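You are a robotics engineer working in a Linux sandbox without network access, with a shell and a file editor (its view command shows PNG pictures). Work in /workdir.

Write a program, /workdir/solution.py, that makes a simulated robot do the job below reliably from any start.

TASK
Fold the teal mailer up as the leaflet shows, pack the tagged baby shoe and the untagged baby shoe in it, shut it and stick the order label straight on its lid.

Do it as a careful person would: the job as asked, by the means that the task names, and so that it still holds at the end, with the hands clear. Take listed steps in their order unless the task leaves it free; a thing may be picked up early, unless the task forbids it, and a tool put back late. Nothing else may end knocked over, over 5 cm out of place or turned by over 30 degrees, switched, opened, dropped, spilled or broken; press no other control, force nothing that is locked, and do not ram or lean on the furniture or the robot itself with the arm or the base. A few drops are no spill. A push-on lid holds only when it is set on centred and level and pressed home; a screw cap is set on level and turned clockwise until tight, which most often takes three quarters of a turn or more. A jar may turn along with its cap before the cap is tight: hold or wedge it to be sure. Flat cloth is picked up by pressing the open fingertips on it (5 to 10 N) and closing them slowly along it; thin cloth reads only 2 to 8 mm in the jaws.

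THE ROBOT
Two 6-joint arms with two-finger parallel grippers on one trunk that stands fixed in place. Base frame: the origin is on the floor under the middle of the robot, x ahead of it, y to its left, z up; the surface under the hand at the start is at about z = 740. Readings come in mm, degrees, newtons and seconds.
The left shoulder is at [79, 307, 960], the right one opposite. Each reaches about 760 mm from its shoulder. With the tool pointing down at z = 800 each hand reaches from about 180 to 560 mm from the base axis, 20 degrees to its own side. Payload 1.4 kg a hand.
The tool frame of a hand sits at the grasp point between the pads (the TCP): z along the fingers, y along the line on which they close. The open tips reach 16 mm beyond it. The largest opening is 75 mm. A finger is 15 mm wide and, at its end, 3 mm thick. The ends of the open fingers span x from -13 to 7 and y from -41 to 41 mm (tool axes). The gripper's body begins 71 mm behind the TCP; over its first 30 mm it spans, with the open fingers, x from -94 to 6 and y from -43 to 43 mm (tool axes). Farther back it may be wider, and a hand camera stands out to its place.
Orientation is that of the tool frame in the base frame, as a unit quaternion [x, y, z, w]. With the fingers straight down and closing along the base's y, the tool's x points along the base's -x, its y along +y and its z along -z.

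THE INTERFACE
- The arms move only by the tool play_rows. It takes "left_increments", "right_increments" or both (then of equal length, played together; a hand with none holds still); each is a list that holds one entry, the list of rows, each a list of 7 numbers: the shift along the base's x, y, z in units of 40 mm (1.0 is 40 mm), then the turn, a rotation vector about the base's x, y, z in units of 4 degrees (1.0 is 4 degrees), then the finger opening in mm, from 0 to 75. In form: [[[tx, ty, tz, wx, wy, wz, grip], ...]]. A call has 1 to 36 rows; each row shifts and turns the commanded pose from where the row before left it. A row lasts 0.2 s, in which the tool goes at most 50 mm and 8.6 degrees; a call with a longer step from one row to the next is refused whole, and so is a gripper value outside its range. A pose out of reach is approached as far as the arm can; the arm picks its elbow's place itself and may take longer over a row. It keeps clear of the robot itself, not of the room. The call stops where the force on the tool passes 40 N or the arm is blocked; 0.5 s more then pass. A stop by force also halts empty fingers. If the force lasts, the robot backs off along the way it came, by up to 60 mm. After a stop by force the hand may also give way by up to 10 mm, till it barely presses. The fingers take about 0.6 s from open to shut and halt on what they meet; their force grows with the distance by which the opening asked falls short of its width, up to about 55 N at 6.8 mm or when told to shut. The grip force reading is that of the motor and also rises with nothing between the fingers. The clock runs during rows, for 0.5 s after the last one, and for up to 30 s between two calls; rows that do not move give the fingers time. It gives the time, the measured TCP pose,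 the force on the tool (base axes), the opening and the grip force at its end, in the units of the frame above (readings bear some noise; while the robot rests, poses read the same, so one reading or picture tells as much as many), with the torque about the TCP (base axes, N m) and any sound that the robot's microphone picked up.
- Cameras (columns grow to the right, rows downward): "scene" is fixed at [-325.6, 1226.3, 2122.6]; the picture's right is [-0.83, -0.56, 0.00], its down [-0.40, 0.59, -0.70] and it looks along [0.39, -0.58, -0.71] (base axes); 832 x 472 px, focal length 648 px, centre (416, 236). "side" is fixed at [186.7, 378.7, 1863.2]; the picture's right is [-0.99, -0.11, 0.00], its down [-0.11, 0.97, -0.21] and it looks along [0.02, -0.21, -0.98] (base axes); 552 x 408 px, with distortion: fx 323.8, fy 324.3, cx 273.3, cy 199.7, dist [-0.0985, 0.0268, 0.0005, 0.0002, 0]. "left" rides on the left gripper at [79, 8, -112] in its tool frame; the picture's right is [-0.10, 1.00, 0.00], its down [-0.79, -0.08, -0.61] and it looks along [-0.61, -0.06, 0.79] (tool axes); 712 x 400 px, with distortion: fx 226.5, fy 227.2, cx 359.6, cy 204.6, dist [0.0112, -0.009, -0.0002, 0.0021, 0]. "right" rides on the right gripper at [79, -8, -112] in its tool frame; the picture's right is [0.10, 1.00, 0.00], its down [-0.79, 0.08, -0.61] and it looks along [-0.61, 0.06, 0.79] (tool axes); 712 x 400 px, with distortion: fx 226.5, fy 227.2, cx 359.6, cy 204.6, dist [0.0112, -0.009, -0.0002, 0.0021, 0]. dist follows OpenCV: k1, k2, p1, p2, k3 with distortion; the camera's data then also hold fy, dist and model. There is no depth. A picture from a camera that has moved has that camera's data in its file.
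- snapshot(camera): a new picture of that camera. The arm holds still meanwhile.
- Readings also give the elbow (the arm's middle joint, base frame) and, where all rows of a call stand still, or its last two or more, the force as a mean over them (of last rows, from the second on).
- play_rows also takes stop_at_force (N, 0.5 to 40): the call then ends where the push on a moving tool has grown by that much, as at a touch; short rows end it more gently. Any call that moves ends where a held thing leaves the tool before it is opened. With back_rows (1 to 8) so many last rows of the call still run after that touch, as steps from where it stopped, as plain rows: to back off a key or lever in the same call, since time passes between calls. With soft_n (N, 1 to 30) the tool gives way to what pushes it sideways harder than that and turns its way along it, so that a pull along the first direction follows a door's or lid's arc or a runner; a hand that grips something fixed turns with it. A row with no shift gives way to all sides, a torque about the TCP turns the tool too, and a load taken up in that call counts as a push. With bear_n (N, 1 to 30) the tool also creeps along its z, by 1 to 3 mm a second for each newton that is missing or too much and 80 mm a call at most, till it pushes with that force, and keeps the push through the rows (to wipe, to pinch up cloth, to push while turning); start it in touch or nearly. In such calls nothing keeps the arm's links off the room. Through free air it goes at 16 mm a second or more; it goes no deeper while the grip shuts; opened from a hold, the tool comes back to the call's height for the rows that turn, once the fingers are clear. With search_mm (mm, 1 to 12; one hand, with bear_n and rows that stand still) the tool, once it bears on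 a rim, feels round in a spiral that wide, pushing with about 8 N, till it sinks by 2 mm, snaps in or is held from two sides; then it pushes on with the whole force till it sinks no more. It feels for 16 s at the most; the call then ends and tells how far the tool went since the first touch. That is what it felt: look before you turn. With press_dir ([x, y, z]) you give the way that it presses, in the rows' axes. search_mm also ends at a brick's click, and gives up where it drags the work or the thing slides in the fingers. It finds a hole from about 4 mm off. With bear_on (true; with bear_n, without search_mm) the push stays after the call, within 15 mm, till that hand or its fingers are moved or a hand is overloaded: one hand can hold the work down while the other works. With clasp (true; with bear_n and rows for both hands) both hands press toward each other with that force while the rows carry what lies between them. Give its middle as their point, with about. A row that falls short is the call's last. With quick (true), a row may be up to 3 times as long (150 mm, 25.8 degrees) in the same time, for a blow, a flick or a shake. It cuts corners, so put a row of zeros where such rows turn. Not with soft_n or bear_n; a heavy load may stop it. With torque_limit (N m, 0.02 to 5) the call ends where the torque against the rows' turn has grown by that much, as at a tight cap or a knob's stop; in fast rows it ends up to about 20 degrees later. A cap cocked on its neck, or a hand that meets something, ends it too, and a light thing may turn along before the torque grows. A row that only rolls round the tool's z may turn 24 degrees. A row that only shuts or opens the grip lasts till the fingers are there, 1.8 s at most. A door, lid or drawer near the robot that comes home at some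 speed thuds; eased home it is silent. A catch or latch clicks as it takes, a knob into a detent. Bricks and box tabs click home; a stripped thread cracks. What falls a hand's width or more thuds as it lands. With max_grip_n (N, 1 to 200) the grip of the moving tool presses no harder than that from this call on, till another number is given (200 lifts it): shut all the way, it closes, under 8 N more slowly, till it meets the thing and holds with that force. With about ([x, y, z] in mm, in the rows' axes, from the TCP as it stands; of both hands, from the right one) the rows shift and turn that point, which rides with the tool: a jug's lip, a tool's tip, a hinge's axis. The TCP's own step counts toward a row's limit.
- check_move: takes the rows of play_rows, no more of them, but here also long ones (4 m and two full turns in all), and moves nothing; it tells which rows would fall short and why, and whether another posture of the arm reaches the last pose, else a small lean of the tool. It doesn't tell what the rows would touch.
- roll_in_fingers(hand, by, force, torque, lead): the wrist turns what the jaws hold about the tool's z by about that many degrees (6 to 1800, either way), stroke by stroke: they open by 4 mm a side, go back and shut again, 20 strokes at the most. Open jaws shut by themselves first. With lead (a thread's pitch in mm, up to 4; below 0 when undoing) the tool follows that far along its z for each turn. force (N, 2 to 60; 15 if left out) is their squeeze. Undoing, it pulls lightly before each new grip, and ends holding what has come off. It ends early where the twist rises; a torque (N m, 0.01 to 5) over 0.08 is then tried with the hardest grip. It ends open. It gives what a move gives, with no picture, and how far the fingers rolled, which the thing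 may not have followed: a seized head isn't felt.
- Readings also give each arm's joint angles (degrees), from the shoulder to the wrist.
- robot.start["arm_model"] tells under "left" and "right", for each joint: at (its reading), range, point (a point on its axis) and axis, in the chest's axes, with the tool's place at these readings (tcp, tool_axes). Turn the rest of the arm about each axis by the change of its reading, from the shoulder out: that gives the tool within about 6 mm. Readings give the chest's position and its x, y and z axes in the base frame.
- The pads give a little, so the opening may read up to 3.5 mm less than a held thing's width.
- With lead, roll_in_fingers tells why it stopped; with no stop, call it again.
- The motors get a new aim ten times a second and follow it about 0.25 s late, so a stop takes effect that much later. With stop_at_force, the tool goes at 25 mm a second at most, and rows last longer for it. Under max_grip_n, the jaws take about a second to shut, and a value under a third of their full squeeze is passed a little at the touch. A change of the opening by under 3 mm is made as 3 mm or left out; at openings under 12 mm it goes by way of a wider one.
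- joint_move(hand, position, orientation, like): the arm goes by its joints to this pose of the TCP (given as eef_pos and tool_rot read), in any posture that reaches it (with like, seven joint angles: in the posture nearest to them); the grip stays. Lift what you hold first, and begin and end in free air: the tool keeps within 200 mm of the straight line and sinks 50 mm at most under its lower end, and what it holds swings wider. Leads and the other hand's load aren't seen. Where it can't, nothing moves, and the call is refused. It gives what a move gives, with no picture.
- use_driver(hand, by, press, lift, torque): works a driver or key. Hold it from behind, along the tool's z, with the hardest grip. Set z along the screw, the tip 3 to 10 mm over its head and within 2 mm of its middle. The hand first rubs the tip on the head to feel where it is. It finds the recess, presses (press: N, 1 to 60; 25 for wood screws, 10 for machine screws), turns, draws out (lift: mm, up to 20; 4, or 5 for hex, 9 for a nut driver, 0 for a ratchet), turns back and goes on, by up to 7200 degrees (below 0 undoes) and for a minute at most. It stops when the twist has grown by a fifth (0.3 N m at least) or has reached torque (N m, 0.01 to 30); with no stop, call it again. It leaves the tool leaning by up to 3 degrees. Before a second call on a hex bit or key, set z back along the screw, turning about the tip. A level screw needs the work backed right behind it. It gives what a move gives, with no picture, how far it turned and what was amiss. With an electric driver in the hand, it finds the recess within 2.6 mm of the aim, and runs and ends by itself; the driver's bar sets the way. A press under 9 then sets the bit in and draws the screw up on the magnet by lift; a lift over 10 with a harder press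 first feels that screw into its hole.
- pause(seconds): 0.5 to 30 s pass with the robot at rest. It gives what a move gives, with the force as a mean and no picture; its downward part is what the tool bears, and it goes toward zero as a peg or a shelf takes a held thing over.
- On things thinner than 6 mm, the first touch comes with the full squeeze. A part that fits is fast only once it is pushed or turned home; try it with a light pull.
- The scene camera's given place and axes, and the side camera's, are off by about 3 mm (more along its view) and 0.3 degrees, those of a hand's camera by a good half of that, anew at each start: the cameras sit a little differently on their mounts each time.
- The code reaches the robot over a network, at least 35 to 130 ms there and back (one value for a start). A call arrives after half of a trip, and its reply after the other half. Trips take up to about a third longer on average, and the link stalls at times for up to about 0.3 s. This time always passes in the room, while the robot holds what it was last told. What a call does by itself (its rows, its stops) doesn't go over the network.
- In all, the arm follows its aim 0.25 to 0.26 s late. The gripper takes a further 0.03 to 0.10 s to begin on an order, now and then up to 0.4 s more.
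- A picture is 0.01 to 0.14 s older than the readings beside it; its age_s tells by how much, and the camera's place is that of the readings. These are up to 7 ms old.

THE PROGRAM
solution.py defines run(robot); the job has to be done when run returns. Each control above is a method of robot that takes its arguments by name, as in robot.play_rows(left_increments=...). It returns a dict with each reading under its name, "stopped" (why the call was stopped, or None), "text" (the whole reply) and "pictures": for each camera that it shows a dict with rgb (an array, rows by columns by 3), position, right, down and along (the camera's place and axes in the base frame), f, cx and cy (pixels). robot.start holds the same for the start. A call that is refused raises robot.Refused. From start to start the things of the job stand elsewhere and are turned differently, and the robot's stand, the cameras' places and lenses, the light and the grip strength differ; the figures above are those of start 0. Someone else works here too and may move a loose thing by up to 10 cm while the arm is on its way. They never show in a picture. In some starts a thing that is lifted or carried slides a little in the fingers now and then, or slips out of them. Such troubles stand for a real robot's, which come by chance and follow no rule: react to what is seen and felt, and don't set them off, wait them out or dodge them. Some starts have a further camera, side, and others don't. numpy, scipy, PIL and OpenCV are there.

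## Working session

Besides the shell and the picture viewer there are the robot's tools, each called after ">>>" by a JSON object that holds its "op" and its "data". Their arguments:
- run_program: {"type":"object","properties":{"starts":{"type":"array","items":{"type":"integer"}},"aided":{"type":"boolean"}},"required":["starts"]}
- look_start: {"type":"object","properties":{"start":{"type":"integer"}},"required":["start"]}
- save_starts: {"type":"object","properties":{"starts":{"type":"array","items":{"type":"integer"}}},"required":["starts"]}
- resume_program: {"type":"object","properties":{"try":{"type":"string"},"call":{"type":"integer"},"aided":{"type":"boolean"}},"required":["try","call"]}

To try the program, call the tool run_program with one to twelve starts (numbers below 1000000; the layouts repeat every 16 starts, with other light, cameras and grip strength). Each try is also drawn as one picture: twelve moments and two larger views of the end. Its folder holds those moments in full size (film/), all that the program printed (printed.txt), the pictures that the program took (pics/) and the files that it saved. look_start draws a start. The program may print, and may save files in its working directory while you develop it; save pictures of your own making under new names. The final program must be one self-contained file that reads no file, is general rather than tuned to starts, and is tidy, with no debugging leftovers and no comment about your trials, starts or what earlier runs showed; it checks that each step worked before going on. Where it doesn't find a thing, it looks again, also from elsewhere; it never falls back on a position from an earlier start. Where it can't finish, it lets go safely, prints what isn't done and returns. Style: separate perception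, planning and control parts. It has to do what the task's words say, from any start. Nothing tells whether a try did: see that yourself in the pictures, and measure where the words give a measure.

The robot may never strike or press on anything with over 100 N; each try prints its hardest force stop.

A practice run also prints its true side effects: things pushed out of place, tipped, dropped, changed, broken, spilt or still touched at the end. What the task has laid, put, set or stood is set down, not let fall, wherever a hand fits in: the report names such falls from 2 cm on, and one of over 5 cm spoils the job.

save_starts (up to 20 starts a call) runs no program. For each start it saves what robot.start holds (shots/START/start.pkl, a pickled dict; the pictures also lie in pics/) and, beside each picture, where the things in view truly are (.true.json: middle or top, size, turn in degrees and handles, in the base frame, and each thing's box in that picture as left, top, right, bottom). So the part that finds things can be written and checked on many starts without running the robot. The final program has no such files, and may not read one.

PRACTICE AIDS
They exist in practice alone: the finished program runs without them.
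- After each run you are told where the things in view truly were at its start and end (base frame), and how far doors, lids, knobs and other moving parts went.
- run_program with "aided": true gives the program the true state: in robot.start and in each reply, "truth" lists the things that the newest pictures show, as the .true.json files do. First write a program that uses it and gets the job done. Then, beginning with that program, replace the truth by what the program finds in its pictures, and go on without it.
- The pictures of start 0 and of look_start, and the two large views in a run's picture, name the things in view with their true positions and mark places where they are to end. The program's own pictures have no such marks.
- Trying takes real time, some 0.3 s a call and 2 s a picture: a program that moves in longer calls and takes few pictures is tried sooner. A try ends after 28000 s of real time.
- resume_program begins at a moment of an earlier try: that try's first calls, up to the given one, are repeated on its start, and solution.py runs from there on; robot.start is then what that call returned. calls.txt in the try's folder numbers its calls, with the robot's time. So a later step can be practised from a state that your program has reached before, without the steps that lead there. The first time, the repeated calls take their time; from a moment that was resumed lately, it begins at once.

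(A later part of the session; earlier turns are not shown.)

```bash
cd /workdir && cat src/d_routes.py
```

```text
# =============================================================================
# Planning: where to work, and how to get there
# =============================================================================

STAND = [(np.eye(4), (-400, -440, 850), (155, 440, 895)), (np.eye(4), (-400, -150, 0), (70, 150, 890))]
TABLE = (np.eye(4), (0, -2000, 500), (2000, 2000, TABLE_Z))
FACING_AWAY = -90.0


def shortfall(value, wanted):
    """Penalty for a value that falls short."""
    return np.maximum(0.0, wanted - value) ** 2 / 10


def nearer_hand(frame):
    return "left" if frame[1, 3] > 0 else "right"


def spheres_at(hand, way):
    return arm_spheres(hand, inverse(hand, way.tool), way.opening)


def free_room(spheres, obstacles):
    return min(obstacles.clearance(spheres[BELOW_ELBOW]), own_gap(spheres))


def strain(model, way, obstacles):
    """Penalty of a waypoint for a stretched arm, joints near their limits and a hand near the table or obstacles."""
    q = model.joints(way.tool)
    margin, spheres = joint_margin(q), model.spheres(q, way.opening)
    body = spheres[PALM.start:HAND.stop]
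    return (shortfall(margin, 14) + 100 * (margin < 1) + shortfall(q[2], 56) / 2.5
            + shortfall(free_room(spheres, obstacles), 25) + 3 * shortfall((body[:, 2] - body[:, 3]).min() - TABLE_Z, 10))


def crowding(meetings, frame):
    """Penalty for arms that come close to each other."""
    return sum(shortfall(clearance(*[spheres_at(hand, way.on(frame)) for hand, way in meeting.items()]), 25)
               for meeting in meetings)


def spread_out(points, count):
    """Numbers of so many points, picked to lie far from each other."""
    distances = np.linalg.norm(points - points.mean(0), axis=1)
    picked = []
    for _ in range(min(count, len(points))):
        picked.append(int(distances.argmax()))
        distances = np.linalg.norm(points[:, None] - points[picked], axis=2).min(1)
    return picked


def rest_way(hand):
    """Where a hand waits, out of the other's way and looking down on its side of the table."""
    return Way(place(spin(Z * -SIDE[hand] * 10) @ DOWN, TIP, (290, SIDE[hand] * 380, TABLE_Z + 195)), 75)


def outward_way(hand, x=400.0, y=230.0):
    """A hand's camera looks out over its own side of the table."""
    return Way(place(spin(Z * SIDE[hand] * 60) @ DOWN, TIP, (x, SIDE[hand] * y, TABLE_Z + 180)), 75)


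def viewpoints():
    """Hands and places from which to look for a thing that is missing."""
    for hand in HANDS:
        yield hand, outward_way(hand)
        yield hand, Bench(hand).way(attitude(10, 15, 40), TIP, (80, 0, 190), 75).on(planar(400, 0, FACING_AWAY))
        yield hand, outward_way(hand, 470, 380)
        yield hand, outward_way(hand, 280, 380)
        yield hand, rest_way(hand)


def plan_travel(model, start, goal, obstacles, other_arm, load):
    """Steps (joint angles, opening) from one waypoint to another, and the least gap to the other arm."""
    def rise(way, height):
        lift = max(0.0, TABLE_Z + height - apply(way.tool, TIP)[2])
        steps = np.linspace(0, lift, int(np.ceil(lift / 22)) + 1)
        return [(model.reach(way.lifted(step).tool), way.opening) for step in steps]

    def swing(a, b):
        count = int(max(np.abs(a - b).max() / 4, gap(forward(model.hand, a), forward(model.hand, b))[0] / 22)) + 1
        return [(q, goal.opening) for q in np.linspace(a, b, count + 1)[1:]]

    def gaps(q, opening):
        arm = model.spheres(q, opening)
        spheres = np.vstack([arm[BELOW_ELBOW], carried(model.tool_at(q), load)]) if len(load) else arm[BELOW_ELBOW]
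        return obstacles.clearance(spheres), own_gap(arm), clearance(spheres, other_arm)

    best = (np.inf,)
    rest = model.joints(rest_way(model.hand).tool)
    for by_rest, height in itertools.product((False, True), (0, 60, 100, 140, 180, 220)):
        up, down = rise(start, height), rise(goal, height)[::-1]
        stops = [up[-1][0]] + [rest] * by_rest + [down[0][0]]
        across = [step for a, b in zip(stops, stops[1:]) for step in swing(a, b)]
        hurry = 2.0 * (len(up) + len(down)) + len(across)
        if hurry < best[0]:
            found = np.array([gaps(*step) for step in up[1:] + across + down[1:]])
            cost = hurry + shortfall(found.min(1), 30).sum()
            if cost < best[0]:
                best = (cost, up + up[-1:] + across[1::2] + down[:1] + down, found[:, 2].min())
    return best[1:]


def calibration_ways(model, picture, blank, obstacles, heights, count, posture):
    """Places, far apart in joint space, from which a hand's camera sees much of the blank."""
    outline = apply(blank, outline_samples(BLANK_OUTLINE, 30.0)[0])
    middle = planar(*apply(blank, 60 * Y)[:2], FACING_AWAY)
    ways, joints, seen = [], [], []
    for inward, ahead, yaw, *target in itertools.product((0, 25, 48), (-6, 10, 25), (-25, 15, 55, 95),
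                                                         (-40, 70, 180, 290), (-90, 0, 70), heights):
        way = Bench(model.hand).way(attitude(inward, ahead, yaw), TIP, target, 75).on(middle)
        q = inverse(model.hand, way.tool)
        if joint_margin(q) > 10 and q[1] > -28 and free_room(arm_spheres(model.hand, q, 75), obstacles) > 35:
            ways.append(way)
            joints.append(q)
            seen.append(picture.shows(picture.project(outline, way.tool @ model.mount)).mean())
    good = np.flatnonzero(np.array(seen) >= min(0.6, np.percentile(seen, 75)))
    left = list(good[spread_out(np.array(joints)[good] * (1.5, 1.5, 1, 1, 1, 0.6), count)])
    ordered = []
    while left:
        left.sort(key=lambda index: -np.abs(joints[index] - posture).max())
        posture = joints[left[-1]]
        ordered.append(ways[left.pop()])
    return ordered


def rim_of(mailer):
    """Points all over the mailer's rims, in its own frame."""
    frames = mailer.moved_to(np.eye(4)).frames()[RIM_PANEL[::5]]
    return np.einsum("nij,nj->ni", frames[:, :3, :3], RIM_POINTS[::5]) + frames[:, :3, 3]


class Stance:
    """The best place for the mailer, near a given heading, for the hands to make some moves at it."""

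    def __init__(self, moves, mailer, yaw, room, models):
        self.yaw, self.room, self.models = yaw, room, models
        self.obstacles, self.rim = Blocks(room.fixtures() + STAND), rim_of(mailer)
        self.least_support = -20 if mailer.folds["back"] < 30 else 10
        self.edges = [move.edge for move in moves if isinstance(move, Flap)]
        self.meetings = [meeting for move in moves if isinstance(move, LabelGrip) for meeting in move.meetings()]
        ways = [pair for move in moves for pair in move.ways()]
        features = [np.r_[1e4 * SIDE[hand], way.tool[:3, 3], 150 * way.tool[:3, :3].ravel()] for hand, way in ways]
        self.ways = [ways[index] for index in spread_out(np.array(features), 48)]
        self.frame = self.search()
        self.least = self.cost(self.frame)

    def cost(self, frame, bound=np.inf):
        room = self.obstacles.distance(apply(frame, self.rim)).min()
        off_brink = np.array([abs(self.room.support(apply(frame, edge)) - 3) for edge in self.edges])
        cost = (wrap(heading(frame) - self.yaw) ** 2 / 40 + 3 * shortfall(room, 18) + shortfall(room, 40) / 4
                + (6 * shortfall(off_brink, 17) + shortfall(off_brink, 36) / 5).sum() + crowding(self.meetings, frame)
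                + shortfall(min(map(self.room.support, apply(frame, PANEL_CORNERS[0]))), self.least_support))
        for hand, way in self.ways:
            if cost < bound:
                cost += strain(self.models[hand], way.on(frame), self.obstacles)
        return cost

    def search(self):
        best = (np.inf, None)

        def consider(x, y, yaw):
            pull = np.hypot(x - 380, y) / 60
            return min(best, (pull + self.cost(planar(x, y, yaw), best[0] - pull), (x, y, yaw)))

        for aside, y, x in itertools.product((0, -22, 22), sorted(range(-160, 241, 40), key=abs), range(300, 501, 40)):
            best = consider(x, y, self.yaw + aside)
        for step in (20, 20, 10, 10, 5):
            for move in np.vstack([np.eye(3), -np.eye(3)]) * (step, step, step / 3):
                best = consider(*(best[1] + move))
        return planar(*best[1])

    def room_needed(self):
        """Spheres that cover the hands at their work."""
        return np.vstack([spheres_at(hand, way.on(self.frame))[HAND] for hand, way in self.ways])


def plan_stances(moves, *setting):
    """For each move's name its stance: one for all if there is room for that, else several."""
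    stance = Stance(moves, *setting)
    if stance.least < 30 or len(moves) == 1:
        return {move.name: stance for move in moves}
    return plan_stances(moves[:len(moves) // 2], *setting) | plan_stances(moves[len(moves) // 2:], *setting)


def along(frames, spacing):
    """Frames on a route, with a turn of one degree counted as two millimetres."""
    return [blend(a, b, t) for a, b in zip(frames, frames[1:])
            for t in np.linspace(0, 1, int(np.dot(gap(a, b), (1, 2)) / spacing) + 2)[1:]]


def plan_route(mailer, goal, room):
    """Frames through which the mailer slides to a goal, clear of the fixtures and of the table's edge."""
    obstacles, rim = Blocks(room.fixtures() + STAND), rim_of(mailer)

    def cost(route):
        return 3 * len(route) + sum(1.2 + shortfall(obstacles.distance(apply(frame, rim)).min(), 35) / 2
                                    + shortfall(room.support(apply(frame, 20 * Y)), 70) / 2
                                    for frame in along(route, 25))

    direct = [mailer.frame, goal]
    middle = blend(*direct, 0.5)[:3, 3]
    return min([direct] + [[mailer.frame, pose(blend(*direct, t)[:3, :3], middle + (x, y, 0)), goal]
                           for x, y, t in itertools.product((-70, 0, 70), range(-140, 141, 70), (0, 0.5, 1))], key=cost)


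def room_on_route(mailer, route):
    """Spheres that cover the mailer on a route."""
    points = np.vstack([apply(frame, rim_of(mailer)) for frame in route[:1] + along(route, 30)])
    return np.c_[points, np.full(len(points), 15.0)]


class Stroke:
    """Both hands press on the flat blank and slide it along; the ways lie in the base frame.

    The fingers creep on the card, so they go a little too far, and they press on small panels, where they hold best."""

    FORCE = 10.0
    SPOTS = raised(mirrored([(112, -90), (177, 0), (115, 0), (112, 90), (102, 195), (50, 268)]), CARD)

    def __init__(self, start, goal, spots):
        self.start, self.goal, self.spots = start, goal, spots

    def spot(self, hand, t):
        return apply(blend(self.start, self.goal, t), self.spots[hand])

    def way(self, hand, t, push=(0, 0, 0)):
        out = (self.spot(hand, 0.5) - arm_root(hand)) * (1, 1, 0)
        lean = np.cross(unit(out), Z) * np.interp(np.linalg.norm(out), (240, 480), (0, 32)) - X * SIDE[hand] * 12
        rotation = spin(lean) @ spin(Z * -SIDE[hand] * 20) @ DOWN
        return Way(place(rotation, TIP, self.spot(hand, t)), 0, push)

    def landing(self, hand):
        return [self.way(hand, 0).lifted(4)] + [self.way(hand, 0, -force * Z) for force in (1, 3, self.FORCE)]

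    def sliding(self, hand):
        length = max(np.linalg.norm(self.spot(who, 1) - self.spot(who, 0)) for who in HANDS)
        ways = []
        for t in np.linspace(0, 1.08 + 5 / (length + 5), int(length / 30) + 3):
            onward = 100 * (self.spot(hand, t + 0.01) - self.spot(hand, t))
            apart = unit(self.spot(hand, t) - self.spot(OTHER[hand], t))
            ways.append(self.way(hand, t, self.FORCE * (0.52 * onward / (np.linalg.norm(onward) + 2) + apart / 12 - Z)))
        last = ways[-1].tool
        return ways + [Way(last, 0, -4 * Z), Way(last, 0), Way(last, 0).lifted(15), Way(last, 0).lifted(70)]


def plan_stroke(route, room, models):
    """A stroke over the first part of a route; a shorter one where the hands would be cramped."""
    obstacles, times = Blocks(room.fixtures() + room.shoe_boxes() + STAND), (0, 0.6, 1.2)

    def alone(goal, hand, spot):
        stroke = Stroke(route[0], goal, {hand: spot})
        return sum(strain(models[hand], stroke.way(hand, t).lifted(height), obstacles)
                   + shortfall(room.support(stroke.spot(hand, t)), 35) / 2 for t in times for height in (0, 75)), spot

    def together(goal, choice):
        costs, spots = zip(*choice)
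        stroke = Stroke(route[0], goal, dict(zip(HANDS, spots)))
        apart = np.array([stroke.spot("left", t) - stroke.spot("right", t) for t in times])
        return sum(costs) + shortfall(apart[:, 1].min(), 130) + shortfall(np.linalg.norm(apart[0]), 290) / 100, stroke

    distance, angle = gap(*route[:2])
    options = []
    for halvings in range(3):
        goal = blend(*route[:2], 0.5**halvings / np.ceil(max(distance / 220, angle / 52, 1e-3)))
        for choice in itertools.product(*[[alone(goal, hand, spot) for spot in Stroke.SPOTS] for hand in HANDS]):
            cost, stroke = together(goal, choice)
            options.append((cost + 50 * halvings, stroke))
    return min(options, key=lambda option: option[0])[1]


def plan_carry(mailer, route, room, models):
    """A hand, its pinch on the front wall in the mailer's frame, and as much of a route as it can draw it along."""
    obstacles, frames = Blocks(room.fixtures() + STAND), route[:1] + along(route, 60)
    lean = 90 - mailer.folds["front"]
    options = []
    for hand, side, tilt, x in itertools.product(HANDS, (1, -1), (-15, 0, 20, 35), (-25, 25)):
        rotation = facing(ray(0.6 * lean - 90, Y), side * X) @ spin(Y * -tilt)
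        way = Way(pose(rotation, (x, -WALL_Y - 40 * sind(lean), 40)), 36)
        costs = np.cumsum([strain(models[hand], way.on(frame), obstacles) for frame in frames]) + abs(tilt - 15) / 20
        above = [strain(models[hand], way.lifted(70).on(frame), obstacles) for frame in frames]
        options += [(above[0] + costs[last] + above[last] + 40 * np.sqrt(len(frames) - 1 - last), hand, way,
                     frames[1:last + 1]) for last in range(1, len(frames))]
    return min(options, key=lambda option: option[0])[1:]


class ShoeGrip:
    """A grip across a shoe's middle, pitched along the shoe; a skew or a roll helps where reach is short."""

    HEIGHT, OPENING = 20.0, 72.0

    def __init__(self, hand, turned, pitch, skew, roll):
        self.hand = hand
        self.holding = spin(Y * -pitch) @ DOWN
        self.taking = spin(Z * (turned + skew)) @ spin(X * roll) @ self.holding
        self.awkwardness = abs(pitch - 10) / 10 + abs(skew) / 3 + abs(roll) / 1.5

    def take(self, shoe):
        return Way(place(self.taking, TIP, self.HEIGHT * Z), self.OPENING).on(shoe)

    def put(self, spot):
        return Way(place(self.holding, TIP, (self.HEIGHT + 1) * Z), 0).on(spot)

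    def load(self):
        """Spheres that cover the held shoe, in the tool's frame."""
        ends = np.array([[-36, 0, 0], [36, 0, 0]]) @ self.holding + TIP
        return beads(*ends, 22, 4)


def plan_shoe_grip(shoe, spots, obstacles, models):
    """The best grip on a shoe that is to go to a spot, given for each hand that may do it."""
    def cost(grip):
        ways = [grip.take(shoe), grip.take(shoe).lifted(70), grip.put(spots[grip.hand])]
        return grip.awkwardness + sum(strain(models[grip.hand], way, obstacles) for way in ways)

    grips = [ShoeGrip(*choice) for choice in
             itertools.product(spots, (0, 180), (-10, 10, 25, 40), (0, -15, 15), (0, -12, 12, -24, 24))]
    best = (np.inf, None)
    for grip in sorted(grips, key=lambda grip: grip.awkwardness):
        if grip.awkwardness < best[0] and cost(grip) < best[0]:
            best = (cost(grip), grip)
    return best[1]


def box_spots(frame, y):
    """For each hand the frame in which it sets a shoe down in the box."""
    return {hand: frame @ shift(0, y, 1) @ turn(Z, 90 - 90 * SIDE[hand]) for hand in HANDS}


class Packing:
    """The hands that have shoes on their side put them in the box."""

    ROWS = (23.0, -25.0)

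    def __init__(self, shoes):
        self.name, self.hands = "shoes", {nearer_hand(shoe) for shoe in shoes}

    def ways(self):
        return [(hand, ShoeGrip(hand, 0, 25, 0, 0).put(box_spots(np.eye(4), y)[hand]).lifted(80))
                for hand in sorted(self.hands) for y in self.ROWS]


def plan_parking(shoe, others, needed, room, models):
    """For the hand on its side, a free spot for a shoe that is in the way."""
    hand = nearer_hand(shoe)
    obstacles, grip = Blocks(room.fixtures() + STAND + others), ShoeGrip(hand, 0, 10, 0, 0)

    def cost(spot):
        ends = apply(spot, [(-60, 0, 0), (60, 0, 0)])
        return (shortfall(Blocks([shoe_box(spot)]).clearance(needed), 60) / 2 + gap(spot, shoe)[0] / 40
                + strain(models[hand], grip.take(spot), obstacles) + shortfall(obstacles.distance(ends).min(), 45)
                + sum(shortfall(room.support(end), 40) for end in ends))

    return {hand: min((planar(x, SIDE[hand] * y, SIDE[hand] * yaw) for x, y, yaw
                       in itertools.product(range(260, 581, 40), range(300, 661, 40), (0, 60))), key=cost)}


def plan_label_grips(label, room, models):
    """For each side that the camera may be on, the best pinch on the label, with its penalty."""
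    hand = nearer_hand(label)
    obstacles = Blocks(room.fixtures()[:1] + STAND)

    def cost(grip):
        return (abs(grip.skew) / 4 + (grip.steepness - grip.PITCH) / 1.5
                + crowding(grip.meetings(), planar(400, 0, FACING_AWAY))
                + sum(strain(models[hand], way.on(label), obstacles)
                      for way in (grip.hover(), grip.reaching(), grip.peeling()[-1])))

    grips = [min((LabelGrip(hand, skew, side, steepness) for skew in range(-32, 33, 8) for steepness in range(35, 76, 10)),
                 key=cost) for side in (1, -1)]
    return [(cost(grip), grip) for grip in grips]
```

```bash
cd /workdir && cat src/e_control.py
```

```text
# =============================================================================
# Control
# =============================================================================

def check(condition, trouble):
    if not condition:
        raise Failed(trouble)


def pushing_torque(hand, way):
    """Joint torques for a push, lessened where the soft joints would trail the command too far."""
    q = inverse(hand, way.tool)
    torque = joint_torque(hand, q, way.point, way.push)
    lead = gap(forward(hand, q), forward(hand, q + torque / Arm.STIFFNESS))[0]
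    return torque * min(1.0, Arm.LONGEST_LEAD / (lead + 1e-6))


class Arm:
    """What is known of one arm: its model, its readings and what it was last told."""

    FRICTION = np.array([0.3, 0.4, 0.35, 0.38, 0.44, 0.38])
    FRICTION_PER_LOAD = np.array([0.04, 0.055, 0.06, 0.15, 0.25, 0.15])
    STIFFNESS = np.radians([80.0, 80.0, 80.0, 10.0, 10.0, 10.0])
    LONGEST_LEAD = 92.0

    def __init__(self, hand, start):
        self.hand = hand
        self.reading = start
        tool = pose(np.array(start["arm_model"][hand]["tool_axes"]).T, start[hand + "_eef_pos"])
        self.model = ArmModel(hand, invert(tool) @ Picture(hand, start["pictures"][hand], {}).pose)
        self.opening = min(75.0, self.width)
        self.rebase()
        self.unsure = False

    def read_pose(self):
        return pose(Rotation.from_quat(self.reading[self.hand + "_tool_rot"]).as_matrix(),
                    self.reading[self.hand + "_eef_pos"])

    def posture(self):
        q = inverse(self.hand, self.read_pose())
        return q, gravity_torque(self.hand, q), q - inverse(self.hand, self.command)

    @property
    def tool(self):
        """Where the fingers truly are."""
        return self.model.tool(self.posture())

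    @property
    def goal(self):
        """Where the fingers were last sent."""
        return self.model.tool_at(self.aim)

    @property
    def width(self):
        return self.reading[self.hand + "_width"]

    @property
    def force(self):
        return np.array(self.reading[self.hand + "_force"])

    def command_for(self, q, opening, torque):
        """Commanded pose that sends the joints to q with this torque, their friction made up for."""
        self.slack = np.clip(self.slack + (q - self.aim) / 0.2, -1, 1)
        self.trim = self.trim * np.exp(-np.abs(q - self.aim) / 8)
        self.aim, self.opening, self.torque = q, opening, torque
        friction = self.FRICTION + self.FRICTION_PER_LOAD * np.abs(torque - gravity_torque(self.hand, q))
        wanted = q + friction * self.slack + self.trim + torque / self.STIFFNESS
        return forward(self.hand, np.clip(wanted, JOINT_RANGE[:, 0] + 0.5, JOINT_RANGE[:, 1] - 0.5))

    def row_to(self, command):
        step = (command[:3, 3] - self.command[:3, 3]) / 40
        twist = spin_vector(command[:3, :3] @ self.command[:3, :3].T) / 4
        self.command = command
        return [float(v) for v in (*step, *twist, np.clip(self.opening, 0, 75))]

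    def rebase(self):
        """After a stop the robot's command is about where the arm stands."""
        self.command, self.unsure = self.read_pose(), True
        self.aim = self.posture()[0]
        self.trim, self.slack, self.torque = np.zeros((3, 6))


class Rig:
    """Both arms: moves through true poses, and pictures with true camera poses."""

    def __init__(self, robot):
        self.robot = robot
        self.arms = {hand: Arm(hand, robot.start) for hand in HANDS}
        self.models = {hand: arm.model for hand, arm in self.arms.items()}
        self.gains = {}
        self.clicks = 0

    def __getitem__(self, hand):
        return self.arms[hand]

    def take(self, reply):
        for arm in self.arms.values():
            arm.reading = reply
        self.clicks += str(reply.get("heard", "")).count("click")
        return reply

    def develop(self, camera, reply):
        picture = Picture(camera, reply["pictures"][camera],
                          {hand: (arm.posture(), arm.width) for hand, arm in self.arms.items()})
        picture.register(self.models)
        gain = self.gains[camera] if camera in self.gains else white_balance(picture)
        if gain is not None:
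            picture.gain = gain
        return picture

    def snapshot(self, camera):
        return self.develop(camera, self.robot.snapshot(camera=camera))

    def play(self, tracks, **options):
        """Plays lists of (joint angles, opening, torque), one per hand.

        Any stop relaxes both arms, so the idle one is told its push again. A card that slides
        out from between the jaws is no reason to stop: the rest of the track is played."""
        idle = {hand: [(arm.aim, arm.opening, arm.torque)] for hand, arm in self.arms.items()
                if hand not in tracks and arm.torque.any()}
        rows, steps = {hand: [] for hand in tracks}, []
        for index, step in enumerate(zip(*tracks.values())):
            legs = {hand: (self[hand].command, self[hand].command_for(*aim)) for hand, aim in zip(tracks, step)}
            count = int(np.ceil((np.array([gap(*leg) for leg in legs.values()]) / (49.0, 8.5)).max() + 1e-9))
            for hand, leg in legs.items():
                rows[hand] += [self[hand].row_to(blend(*leg, (i + 1) / count)) for i in range(count)]
            steps += [index] * count
        for first in range(0, len(steps), 36):
            batch = {hand + "_increments": [rows[hand][first:first + 36]] for hand in rows}
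            reply = self.take(self.robot.play_rows(**batch, **options))
            if reply["stopped"] or "out of reach" in reply["text"]:
                for hand in HANDS if reply["stopped"] else tracks:
                    self[hand].rebase()
                row = re.search(r"row (\d+).*held thing", reply["stopped"] or "")
                if not row:
                    raise Failed(f"a move was cut short ({reply['stopped'] or 'out of reach'})")
                if idle:
                    self.play(idle)
                done = steps[min(first + int(row.group(1)), len(steps) - 1)]
                return self.play({hand: track[done:] for hand, track in tracks.items()}, **options)

    def move(self, legs, **options):
        """Plays legs, each a speed (mm/s) and a list of waypoints for each hand; the hands keep in step."""
        tracks = {hand: [] for hand in legs[0][1]}
        last = {hand: (self[hand].goal, self[hand].opening, self[hand].torque) for hand in tracks}
        for speed, paths in legs:
            for ways in zip(*paths.values()):
                ends = {hand: (way.tool, way.opening, pushing_torque(hand, way)) for hand, way in zip(paths, ways)}
                gaps = np.array([(*gap(last[hand][0], ends[hand][0]),
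                                  np.abs((ends[hand][2] - last[hand][2]) / Arm.STIFFNESS).max())
                                 for hand in paths]).max(axis=0)
                count = int(max(1, np.ceil(gaps / (0.2 * speed, min(6.0, 0.08 * speed), 1.5)).max()))
                for hand, t in itertools.product(paths, np.arange(1, count + 1) / count):
                    tool = blend(last[hand][0], ends[hand][0], t)
                    q = self.models[hand].reach(tool)
                    if np.dot(gap(tool, self.models[hand].tool_at(q)), (1, 1)) > 25:
                        raise Failed(f"the {hand} hand cannot reach where it is needed")
                    tracks[hand].append((q, *(a + t * (b - a) for a, b in zip(last[hand][1:], ends[hand][1:]))))
                last = ends
        self.play(tracks, **options)

    def grip(self, hand, opening, rows=3, **options):
        self.play({hand: [(self[hand].aim, opening, self[hand].torque)] * rows}, **options)
        return self[hand].width

    def settle(self, *hands, within=1.5, tries=3):
        """Trims the commands of free hands until they rest where they were sent."""
        for _ in range(tries):
            off = [self[hand] for hand in hands if gap(self[hand].tool, self[hand].goal)[0] > within]
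            if not off:
                break
            for arm in off:
                error = arm.aim - arm.posture()[0]
                behind = error * arm.slack > 0
                arm.trim = np.clip(arm.trim + np.where(behind, 0.9, 0.3) * error, -2.0, 2.0)
                arm.slack = np.where(np.abs(error) > 0.12, np.sign(error), arm.slack)
            self.play({arm.hand: [(arm.aim, arm.opening, arm.torque)] for arm in off})

    def find_command(self, hand):
        """A free hand arrives from either side; the mean of where it stops tells what the robot's command is."""
        arm, reached = self[hand], []
        aim, arm.trim = arm.aim, np.zeros(6)
        for sign in (1, -1):
            self.play({hand: [(aim + sign * off, arm.opening, np.zeros(6)) for off in (3, 3, 2, 1, 0, 0)]})
            reached.append(arm.posture()[0])
        found, meant = forward(hand, np.mean(reached, axis=0)), forward(hand, aim)
        arm.command = pose(found[:3, :3] @ meant[:3, :3].T @ arm.command[:3, :3],
                           arm.command[:3, 3] + found[:3, 3] - meant[:3, 3])


NO_LOAD = np.zeros((0, 4))


class Worker:
    """The robot together with what it knows of the mailer and the room."""

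    def __init__(self, robot):
        self.rig = Rig(robot)
        self.mailer, self.room = None, Room()
        self.presses, self.loads = {}, {}

    def obstacles(self):
        return Blocks([TABLE] + STAND + self.room.fixtures() + self.room.shoe_boxes()
                      + (self.mailer.boxes() if self.mailer else []))

    def here(self, hand):
        return Way(self.rig[hand].goal, self.rig[hand].opening)

    def in_mailer(self, hand):
        """Where a hand truly is, in the mailer's frame."""
        return invert(self.mailer.frame) @ self.rig[hand].tool

    def go(self, hand, *legs, frame=np.eye(4), **options):
        """Follows legs, each a speed and the waypoints, which lie in the given frame."""
        self.rig.move([(speed, {hand: [way.on(frame) for way in ways]}) for speed, *ways in legs], **options)

    def work(self, hand, *legs, **options):
        self.go(hand, *legs, frame=self.mailer.frame, **options)

    def travel(self, hand, way, make_way=True):
        """Goes to a waypoint through free air; the other hand makes way if it is idle."""
        arm, other = self.rig[hand], self.rig[OTHER[hand]]
        if arm.unsure:
            arm.unsure = False
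            self.rest(hand, make_way)
            self.rig.find_command(hand)
        if arm.torque.any():
            self.go(hand, (100, self.here(hand)), (60, self.here(hand).lifted(12)))
        self.presses.pop(hand, None)
        other_arm = np.vstack([spheres_at(other.hand, self.here(other.hand)),
                               carried(other.goal, self.loads.get(other.hand, NO_LOAD))])
        steps, gap_to_other = plan_travel(arm.model, self.here(hand), way, self.obstacles(), other_arm,
                                          self.loads.get(hand, NO_LOAD))
        check(np.dot(gap(arm.model.tool_at(steps[-1][0]), way.tool), (1, 0.6)) < 25,
              f"the {hand} hand cannot reach where it is needed")
        busy = other.torque.any() or other.hand in self.loads
        if gap_to_other < 20 and make_way and not busy and not self.is_resting(other.hand):
            self.rest(other.hand, make_way=False)
            return self.travel(hand, way, make_way=False)
        check(gap_to_other > -3 or self.is_resting(hand, way), "the arms are in each other's way")
        self.rig.play({hand: [(q, opening, np.zeros(6)) for q, opening in steps]})

    def is_resting(self, hand, way=None):
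        return gap((way or self.here(hand)).tool, rest_way(hand).tool)[0] < 30

    def rest(self, hand, make_way=True):
        if not self.is_resting(hand):
            self.travel(hand, rest_way(hand).opened(0 if hand in self.loads else 75), make_way)

    def look(self, *hands, doubtful=None):
        """Brings the mailer's model up to date from the hands' cameras; gives how far the mailer had moved."""
        tracker = MailerTracker([self.rig.snapshot(hand) for hand in hands])
        before, doubtful = self.mailer, doubtful or {}
        found = tracker.fit(before, doubtful)
        if not tracker.explains(*found):
            found = max(found, tracker.fit(tracker.find_again(before), doubtful), key=lambda fit: tracker.score(fit[0]))
        if not tracker.explains(*found):
            raise Failed("the mailer does not look as it should")
        self.mailer = found[0]
        return np.dot(gap(before.frame, self.mailer.frame), (1, 2))

    def expect(self, folds):
        self.mailer = self.mailer.with_folds(folds)

    def approach(self, hand, way, holder=None, doubtful=None):
        """Brings a hand to a waypoint at the mailer and the holder down on it, and looks whether it has moved."""
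        self.travel(hand, way.on(self.mailer.frame))
        lands = holder is not None and not np.array_equal(self.presses.get(holder.hand), holder.spot)
        if lands:
            self.travel(holder.hand, holder.hover.on(self.mailer.frame))
        if self.look(hand, *[OTHER[hand]] * lands, doubtful=doubtful) > 25:
            raise Failed("the mailer was not where it had been")
        if lands:
            self.bear_down(holder)
            self.look(hand)

    def bear_down(self, press):
        self.work(press.hand, (100, press.landing[0].lifted(15)), (40, *press.landing))
        self.presses[press.hand] = press.spot

    def let_go(self):
        """Both hands relax, open a little unless they carry something, and rise clear."""
        for hand in sorted(HANDS, key=lambda hand: self.rig[hand].torque.any()):
            arm = self.rig[hand]
            try:
                if hand not in self.loads:
                    self.rig.play({hand: [(arm.posture()[0], min(75.0, arm.width + 14), np.zeros(6))] * 3},
                                  max_grip_n=200)
                self.rest(hand)
            except Failed as trouble:
                print(f"The {hand} hand could not withdraw: {trouble}.")
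        self.presses.clear()
```

```bash
cd /workdir && sed -n 1,330p src/d_recipes.py
```

```text
# =============================================================================
# Planning: the moves of each step, in the mailer's frame
# =============================================================================

class Way:
    """A waypoint: tool pose, finger opening, and the force (N) that a point of the tool is to exert."""

    def __init__(self, tool, opening, push=(0, 0, 0), point=TIP):
        self.tool, self.opening = tool, opening
        self.push, self.point = np.asarray(push, float), np.asarray(point, float)

    def on(self, frame):
        return Way(frame @ self.tool, self.opening, frame[:3, :3] @ self.push, self.point)

    def lifted(self, height):
        return Way(shift(z=height) @ self.tool, self.opening)

    def opened(self, opening):
        return Way(self.tool, opening, self.push, self.point)


def attitude(inward=0.0, ahead=0.0, yaw=0.0):
    """Tool rotation on a bench: fingers down and closing along x, turned by yaw, then pointed inward and ahead."""
    return spin((ahead, inward, 0)) @ spin(Z * yaw) @ facing(-Z, -Y)


class Bench:
    """A hand's own axes at the mailer: x toward its side, y away from the robot; the left hand's are mirrored."""

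    def __init__(self, hand, lid_side=None):
        self.hand = hand
        self.axes = spin(Z * -90 * SIDE.get(lid_side, 0)) @ np.diag([-SIDE[hand], 1, 1])
        self.mirror = np.array([1, -SIDE[hand], 1])

    def way(self, rotation, point, target, opening, push=(0, 0, 0)):
        """The waypoint that puts a point of the tool on a target."""
        point = self.mirror * point
        return Way(place(self.axes @ rotation * self.mirror, point, self.axes @ target), opening,
                   self.axes @ push, point)

    def locate(self, tool, point):
        return apply(tool, self.mirror * point) @ self.axes


def ray(angle, run=X):
    """Direction of a panel that is folded up by this angle."""
    return run * cosd(angle) + Z * sind(angle)


def crease_moment(angle, stiffness):
    """Moment (N mm) that folds a fresh crease so far."""
    return stiffness * min(angle, 0.45 * angle + 5.5)


def by(hand, ways):
    """Ways paired with their hand. Each move lists its telling ways so, for choosing where to make it."""
    return [(hand, way) for way in ways]


class Press:
    """Closed fingers that bear straight down on a spot."""

    def __init__(self, bench, rotation, spot, force, height=CARD):
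        self.hand, self.spot = bench.hand, bench.axes @ (*spot, height)
        touch = bench.way(rotation, TIP, (*spot, height), 0)
        self.hover = touch.lifted(45)
        self.landing = [touch.lifted(3)] + [Way(touch.tool, 0, -f * Z) for f in (1, 3, 6, force)]

    def braced(self, push):
        """The press, leaning against a push of the other hand."""
        return Way(self.landing[-1].tool, 0, self.landing[-1].push - push)

    def ways(self):
        return by(self.hand, self.landing[-1:])


class Flap:
    """A flat panel that the closed fingers prise up by its edge, so far that it stays a little raised."""

    TOP, MOST_LEAN, ENOUGH = 38.0, 32.0, 8.0

    def __init__(self, name, bench, holder, hinge, run, length, stiffness, rotation=attitude()):
        self.name, self.bench, self.hand, self.holder = name, bench, bench.hand, holder
        self.hinge, self.run = np.array([*hinge, 0.0]), np.array([*run, 0.0])
        self.length, self.stiffness, self.rotation = length, stiffness, rotation
        self.doubtful, self.prised = {name: (-3, 105)}, {name: 14}
        self.edge = bench.axes @ (self.hinge + length * self.run)
        self.inward = bench.axes @ -self.run
        self.grip = 3.0 + max(stiffness, 1.7)
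        self.hover = self.prise(length + 12, 0).lifted(60)

    def slope(self, mailer):
        return mailer.folds[self.name]

    def hinge_at(self, slope):
        return self.hinge

    def finger(self, outward, above=0.0):
        """A point at the lower corner of the fingers' ends, so far outward from between the jaws."""
        corner = np.clip(-20 * self.rotation[2, 0], -5, 5)
        return np.array([corner, np.sign(self.rotation[:, 1] @ self.run) * outward, TIP[2] - above])

    def way(self, finger, opening, lean, radius, angle, radial, across):
        """A finger at a radius and angle about the crease, pushing toward the crease and across the card."""
        push = across * ray(angle + 90, self.run) - radial * ray(angle, self.run)
        return self.bench.way(spin(np.cross(Z, self.run) * lean) @ self.rotation, finger,
                              self.hinge_at(angle) + radius * ray(angle, self.run), opening, push)

    def prise(self, radius, angle, radial=0.0, across=0.0):
        """The fingers lean over the card as it rises, which keeps its edge on their flank."""
        lean = np.clip(4 + 0.82 * angle, 4, self.MOST_LEAN)
        return self.way(self.finger(-3), 0, -lean, radius, angle, radial, across)

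    def radius(self, tool):
        return np.hypot(*np.array([self.run, Z]) @ (self.bench.locate(tool, self.finger(-3)) - self.hinge))

    def landing(self, overhangs, attempt=0):
        """Down beside the edge: on the table, or just below the card where that overhangs the table."""
        if overhangs:
            return [self.prise(self.length + 7, -5)]
        return [self.prise(self.length + 7, 0, across=-force) for force in (1, 2.5, 5 + attempt)]

    def catching(self, overhangs, attempt):
        """Each new attempt bears a little harder on the table."""
        if overhangs:
            return [self.prise(self.length, -5, self.grip)]
        return [self.prise(self.length, 0, self.grip + 3 + attempt, -5 - attempt),
                self.prise(self.length, 0, self.grip, -1 - attempt)]

    def lifting(self, radius):
        ways = [self.prise(radius, angle, self.grip, crease_moment(angle, self.stiffness) / self.length)
                for angle in np.linspace(0, self.TOP, 7)]
        return ways + ways[-1:]

    def leaving(self, radius):
        return [self.prise(radius + 2, self.TOP), self.prise(radius + 16, self.TOP - 8), self.hover]

    def ways(self):
        return self.holder.ways() + by(self.hand, [self.hover, self.landing(False)[0], *self.lifting(self.length)[::3]])


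class FoldedFlap(Flap):
    """One finger of the open jaws then folds the flap far over, so that it springs back to about upright."""

    def __init__(self, *flap, last, press, rest, dwell=1, leans=(10, 30), peek=0.0):
        super().__init__(*flap)
        self.last, self.press, self.rest = last, press, rest
        self.dwell, self.leans, self.peek = dwell, leans, peek

    def sweep(self, radius, angle, radial=0.0, across=0.0, progress=0.0, above=0.0, opening=40.0):
        return self.way(self.finger(opening / 2, above), opening, np.interp(progress, (0, 1), self.leans),
                        radius, angle, radial, across)

    def behind(self, angle):
        """The finger beside the raised edge, which is to meet it a little above the tip."""
        above = min(12.0, self.length * sind(angle) - 2)
        return self.sweep(self.length, angle, above=above).on(shift(*(-12 * self.inward))), above

    def sweeping(self, start):
        """From behind the raised flap over to its last angle."""
        above, radius = self.behind(start)[1], self.length - 13
        ways = [self.sweep(self.length, angle, np.interp(angle, (25, 55, 85), (self.grip - 1.3, 2, 0)),
                           crease_moment(angle, self.stiffness) / self.length, (angle - start) / 130,
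                           np.interp(angle, (start, 85), (above, 12)))
                for angle in np.linspace(start, 85, 6)]
        stages = [(angle, 0) for angle in np.linspace(100, self.last, 4)] + [(self.last, self.press)] * self.dwell
        return ways + [self.sweep(radius, angle, 0, crease_moment(angle, self.stiffness) / radius + extra,
                                  (angle - start) / 130, opening=np.interp(angle, (100, 140), (40, 22)))
                       for angle, extra in stages]

    def returning(self):
        radius = self.length - 13
        clear = self.sweep(radius + 8, 70, progress=0.3)
        return [self.sweep(radius, self.last - 10, progress=1, opening=22),
                self.sweep(radius + 4, 120, progress=0.6, opening=34), clear, clear.lifted(35),
                clear.lifted(70).on(shift(*self.peek * self.inward))]

    def ways(self):
        return super().ways() + by(self.hand, self.sweeping(20)[::2] + self.returning()[-1:])


def first_folds(lid_side):
    """Front wall, far wing, near wing and tuck flap of a blank whose lid points to that side."""
    lid, front = Bench(lid_side, lid_side), Bench(OTHER[lid_side], lid_side)
    on_base, on_lid = Press(lid, attitude(40), (30, -30), 17), Press(front, attitude(45), (-155, -10), 14)
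    wings = [FoldedFlap(f"{side} wing", lid, on_lid, (195, sign * WING_X), (0, sign), WING_END - WING_X, 2.0,
                        attitude(20, 0, 90), leans=(9, 9), last=175, press=9, rest=90, dwell=4)
             for side, sign in ((OTHER[lid_side], 1), (lid_side, -1))]
    return [FoldedFlap("front", front, on_base, (WALL_Y, -30), (1, 0), WALL_H, 3.0, last=152, press=2.5, rest=73,
                       peek=50),
            *wings,
            FoldedFlap("tuck", lid, on_lid, (TUCK_Y, -10), (1, 0), TUCK_END - TUCK_Y, 3.0, last=172, press=2, rest=89)]


class BackWall:
    """The hand pinches the near wing and steers the lid so that it folds the back wall."""

    OVER = ((8, -8), (20, -20), (35, -35), (50, -48), (70, -62), (90, -75), (110, -88), (125, -100), (140, -112),
            (150, -121), (154, -124), (154, -124))
    BACK = ((130, -108, 0.65), (105, -85, 0.35), (82, -64, 0))
    RESULT = {"back": 58, "lid": -62}

    def __init__(self, lid_side):
        self.hand, self.bench = lid_side, Bench(lid_side, lid_side)
        self.holder = Press(Bench(OTHER[lid_side], lid_side), attitude(22), (20, -10), 15)

    def way(self, wall, lid, share=1.0, opening=0.0):
        target = (WALL_Y, -77, CARD / 2) + WALL_H * ray(wall) + 92 * ray(wall + lid) + 33 * ray(wall + lid + 90)
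        force = share * (crease_moment(wall, 3) + crease_moment(-lid, 3) + 20) / WALL_H
        return self.bench.way(attitude(36 - wall - lid, 0, 90), np.zeros(3), target, opening, force * ray(wall + 90))

    def folding(self, start):
        return [self.way(wall, lid) for wall, lid in self.OVER if wall > start]

    def returning(self):
        return [self.way(*stage) for stage in self.BACK]

    def ways(self):
        return self.holder.ways() + by(self.hand, self.folding(0)[::2] + self.returning())


class Ear:
    """The hand pinches an ear from above and twists it inward."""

    def __init__(self, hand, wall):
        self.hand, self.bench, self.wall, self.name = hand, Bench(hand), wall, f"{hand} {wall} ear"
        self.holder = Press(Bench(OTHER[hand]), attitude(25), (175, -20), 14)
        self.sign, self.radius, self.height, self.tilt, self.first, self.lean = {
            "front": (-1, 34, 44, 0, 20, 12), "back": (1, 50, 45, 30, 0, 8)}[wall]

    def way(self, angle, opening=0.0, aside=0.0):
        up, along = ear_axes(self.sign, self.lean, angle)
        target = (EAR_X, self.sign * (WALL_Y + aside), CARD / 2) + self.height * up + self.radius * along
        rotation = facing(-up * cosd(self.tilt) - along * sind(self.tilt), along * self.sign)
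        return self.bench.way(rotation, np.zeros(3), target, opening)

    def astride(self, wall_angle, ear_angle):
        """The open jaws about the ear as it stands."""
        angle = max(self.first, ear_angle)
        aside = 40 * (cosd(wall_angle) - sind(self.lean)) + self.radius * sind(angle - ear_angle + 2)
        return self.way(angle, 50, 0.6 * aside), self.way(angle)

    def twisting(self, start):
        return [self.way(angle) for angle in (*np.linspace(max(self.first, start), 158, 8)[1:], 158, 158)]

    def returning(self):
        return [self.way(angle) for angle in (132, 106, 81)]

    def ways(self):
        return self.holder.ways() + by(self.hand, [self.astride(70, -5)[0].lifted(30), *self.twisting(0)[::2]])


def ear_axes(sign, lean, angle):
    """Directions of an ear's crease and of the ear itself, on a wall that leans outward."""
    inward = np.array([0, -sign * cosd(lean), sind(lean)])
    return ray(90 - lean, sign * Y), X * cosd(angle) + inward * sind(angle)


def on_inner_wall(outer, rolled, radius, y):
    """A point of the inner wall, for the outer wall's angle and that of each of the two creases above it."""
    return ((SIDE_X, y, CARD / 2) + (TOP_X - SIDE_X) * ray(outer) + (INNER_X - TOP_X) * ray(outer + rolled)
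            + radius * ray(outer + 2 * rolled))


def side_shape(mailer, hand):
    """The outer wall's angle and the mean of the two creases above it."""
    return mailer.folds[f"{hand} outer"], (mailer.folds[f"{hand} top"] + mailer.folds[f"{hand} inner"]) / 2


class OuterWall(Flap):
    """The side panel is taken up by its edge, pinched, and pulled far over once, so that it stays steep."""

    TOP, MOST_LEAN, ENOUGH, Y_AT = 42.0, 26.0, 6.0, -8.0

    def __init__(self, hand):
        holder = {"right": Press(Bench("left"), attitude(30, 0, 90), (25, -5), 16),
                  "left": Press(Bench("right"), attitude(15), (25, -30), 16)}[hand]
        super().__init__(f"{hand} outer", Bench(hand), holder, (146.2, self.Y_AT), (1, 0), INNER_END - 146.2, 1.2)
        self.doubtful = {self.name: (-3, 75), f"{hand} inner": (-6, 45)}
        self.prised = {self.name: 3, f"{hand} top": 4, f"{hand} inner": 4}
        self.result = {f"{hand} outer": 56, f"{hand} top": 3, f"{hand} inner": -2}
        self.viewpoint = self.bench.way(attitude(20), TIP, (165, -75, 135), 30)

    def slope(self, mailer):
        return np.dot(side_shape(mailer, self.hand), (1, 2))

    def hinge_at(self, slope):
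        """The outer wall takes a share of the slope and lifts the creases above it."""
        return (SIDE_X, self.Y_AT, 0) + (self.hinge[0] - SIDE_X) * ray(0.3 * max(slope, 0))

    def astride(self, target, opening, lean=10.0, push=(0, 0, 0)):
        return self.bench.way(attitude(lean), (0, -opening / 2, 0), target, opening, push)

    def rim(self, outer, rolled):
        """The inner wall's edge, or as near to it as the pads get."""
        return np.maximum(on_inner_wall(outer, rolled, 57, self.Y_AT), (-np.inf, -np.inf, 18))

    def reaching(self, *shape):
        return [self.astride(self.rim(*shape) + offset, 45) for offset in ((13, 0, 30), (11, 0, 0))]

    def gathering(self, outer, rolled):
        """One finger pushes the edge up and the jaws shut on it."""
        stages = ((2, 12, 45, 10, 0.2), (6, 20, 45, 10, 0.4), (14, 27, 32, 6, 0.6), (25, 31, 16, 3, 0.6))
        ways = [self.astride(self.rim(outer, rolled), 45, 10, -X)]
        for low, more, opening, lean, force in stages:
            slope, low = low + 2 * more, max(low, outer)
            if slope > outer + 2 * rolled:
                ways.append(self.astride(self.rim(low, (slope - low) / 2), opening, lean,
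                                         force * ray(slope + 90) - ray(slope) * lean / 10))
        return ways + [self.pinch(max(outer, 25), (87 - max(outer, 25)) / 2)]

    def pinch(self, outer, rolled, share=1.0):
        return self.bench.way(attitude(90 - outer - 2 * rolled), np.zeros(3),
                              on_inner_wall(outer, rolled, 57, self.Y_AT), 0,
                              share * crease_moment(outer, 2) / WALL_H * ray(outer + 90))

    def raising(self, outer):
        stages = ((40, 23), (55, 15), (70, 7), (88, -3, 1.2), (104, -12, 1.5), *[(118, -19, 1.8)] * 3, (90, -8, 0.6),
                  (60, 1, 0))
        return [self.pinch(*stage) for stage in stages if stage[0] > min(outer, 59)]

    def ways(self):
        return super().ways() + by(self.hand, self.reaching(0, 0) + self.raising(0)[::2] + [self.viewpoint])


class Uprights:
    """One hand holds the front wall upright; the other draws the back wall up by its ear, then bears on both ears."""
```

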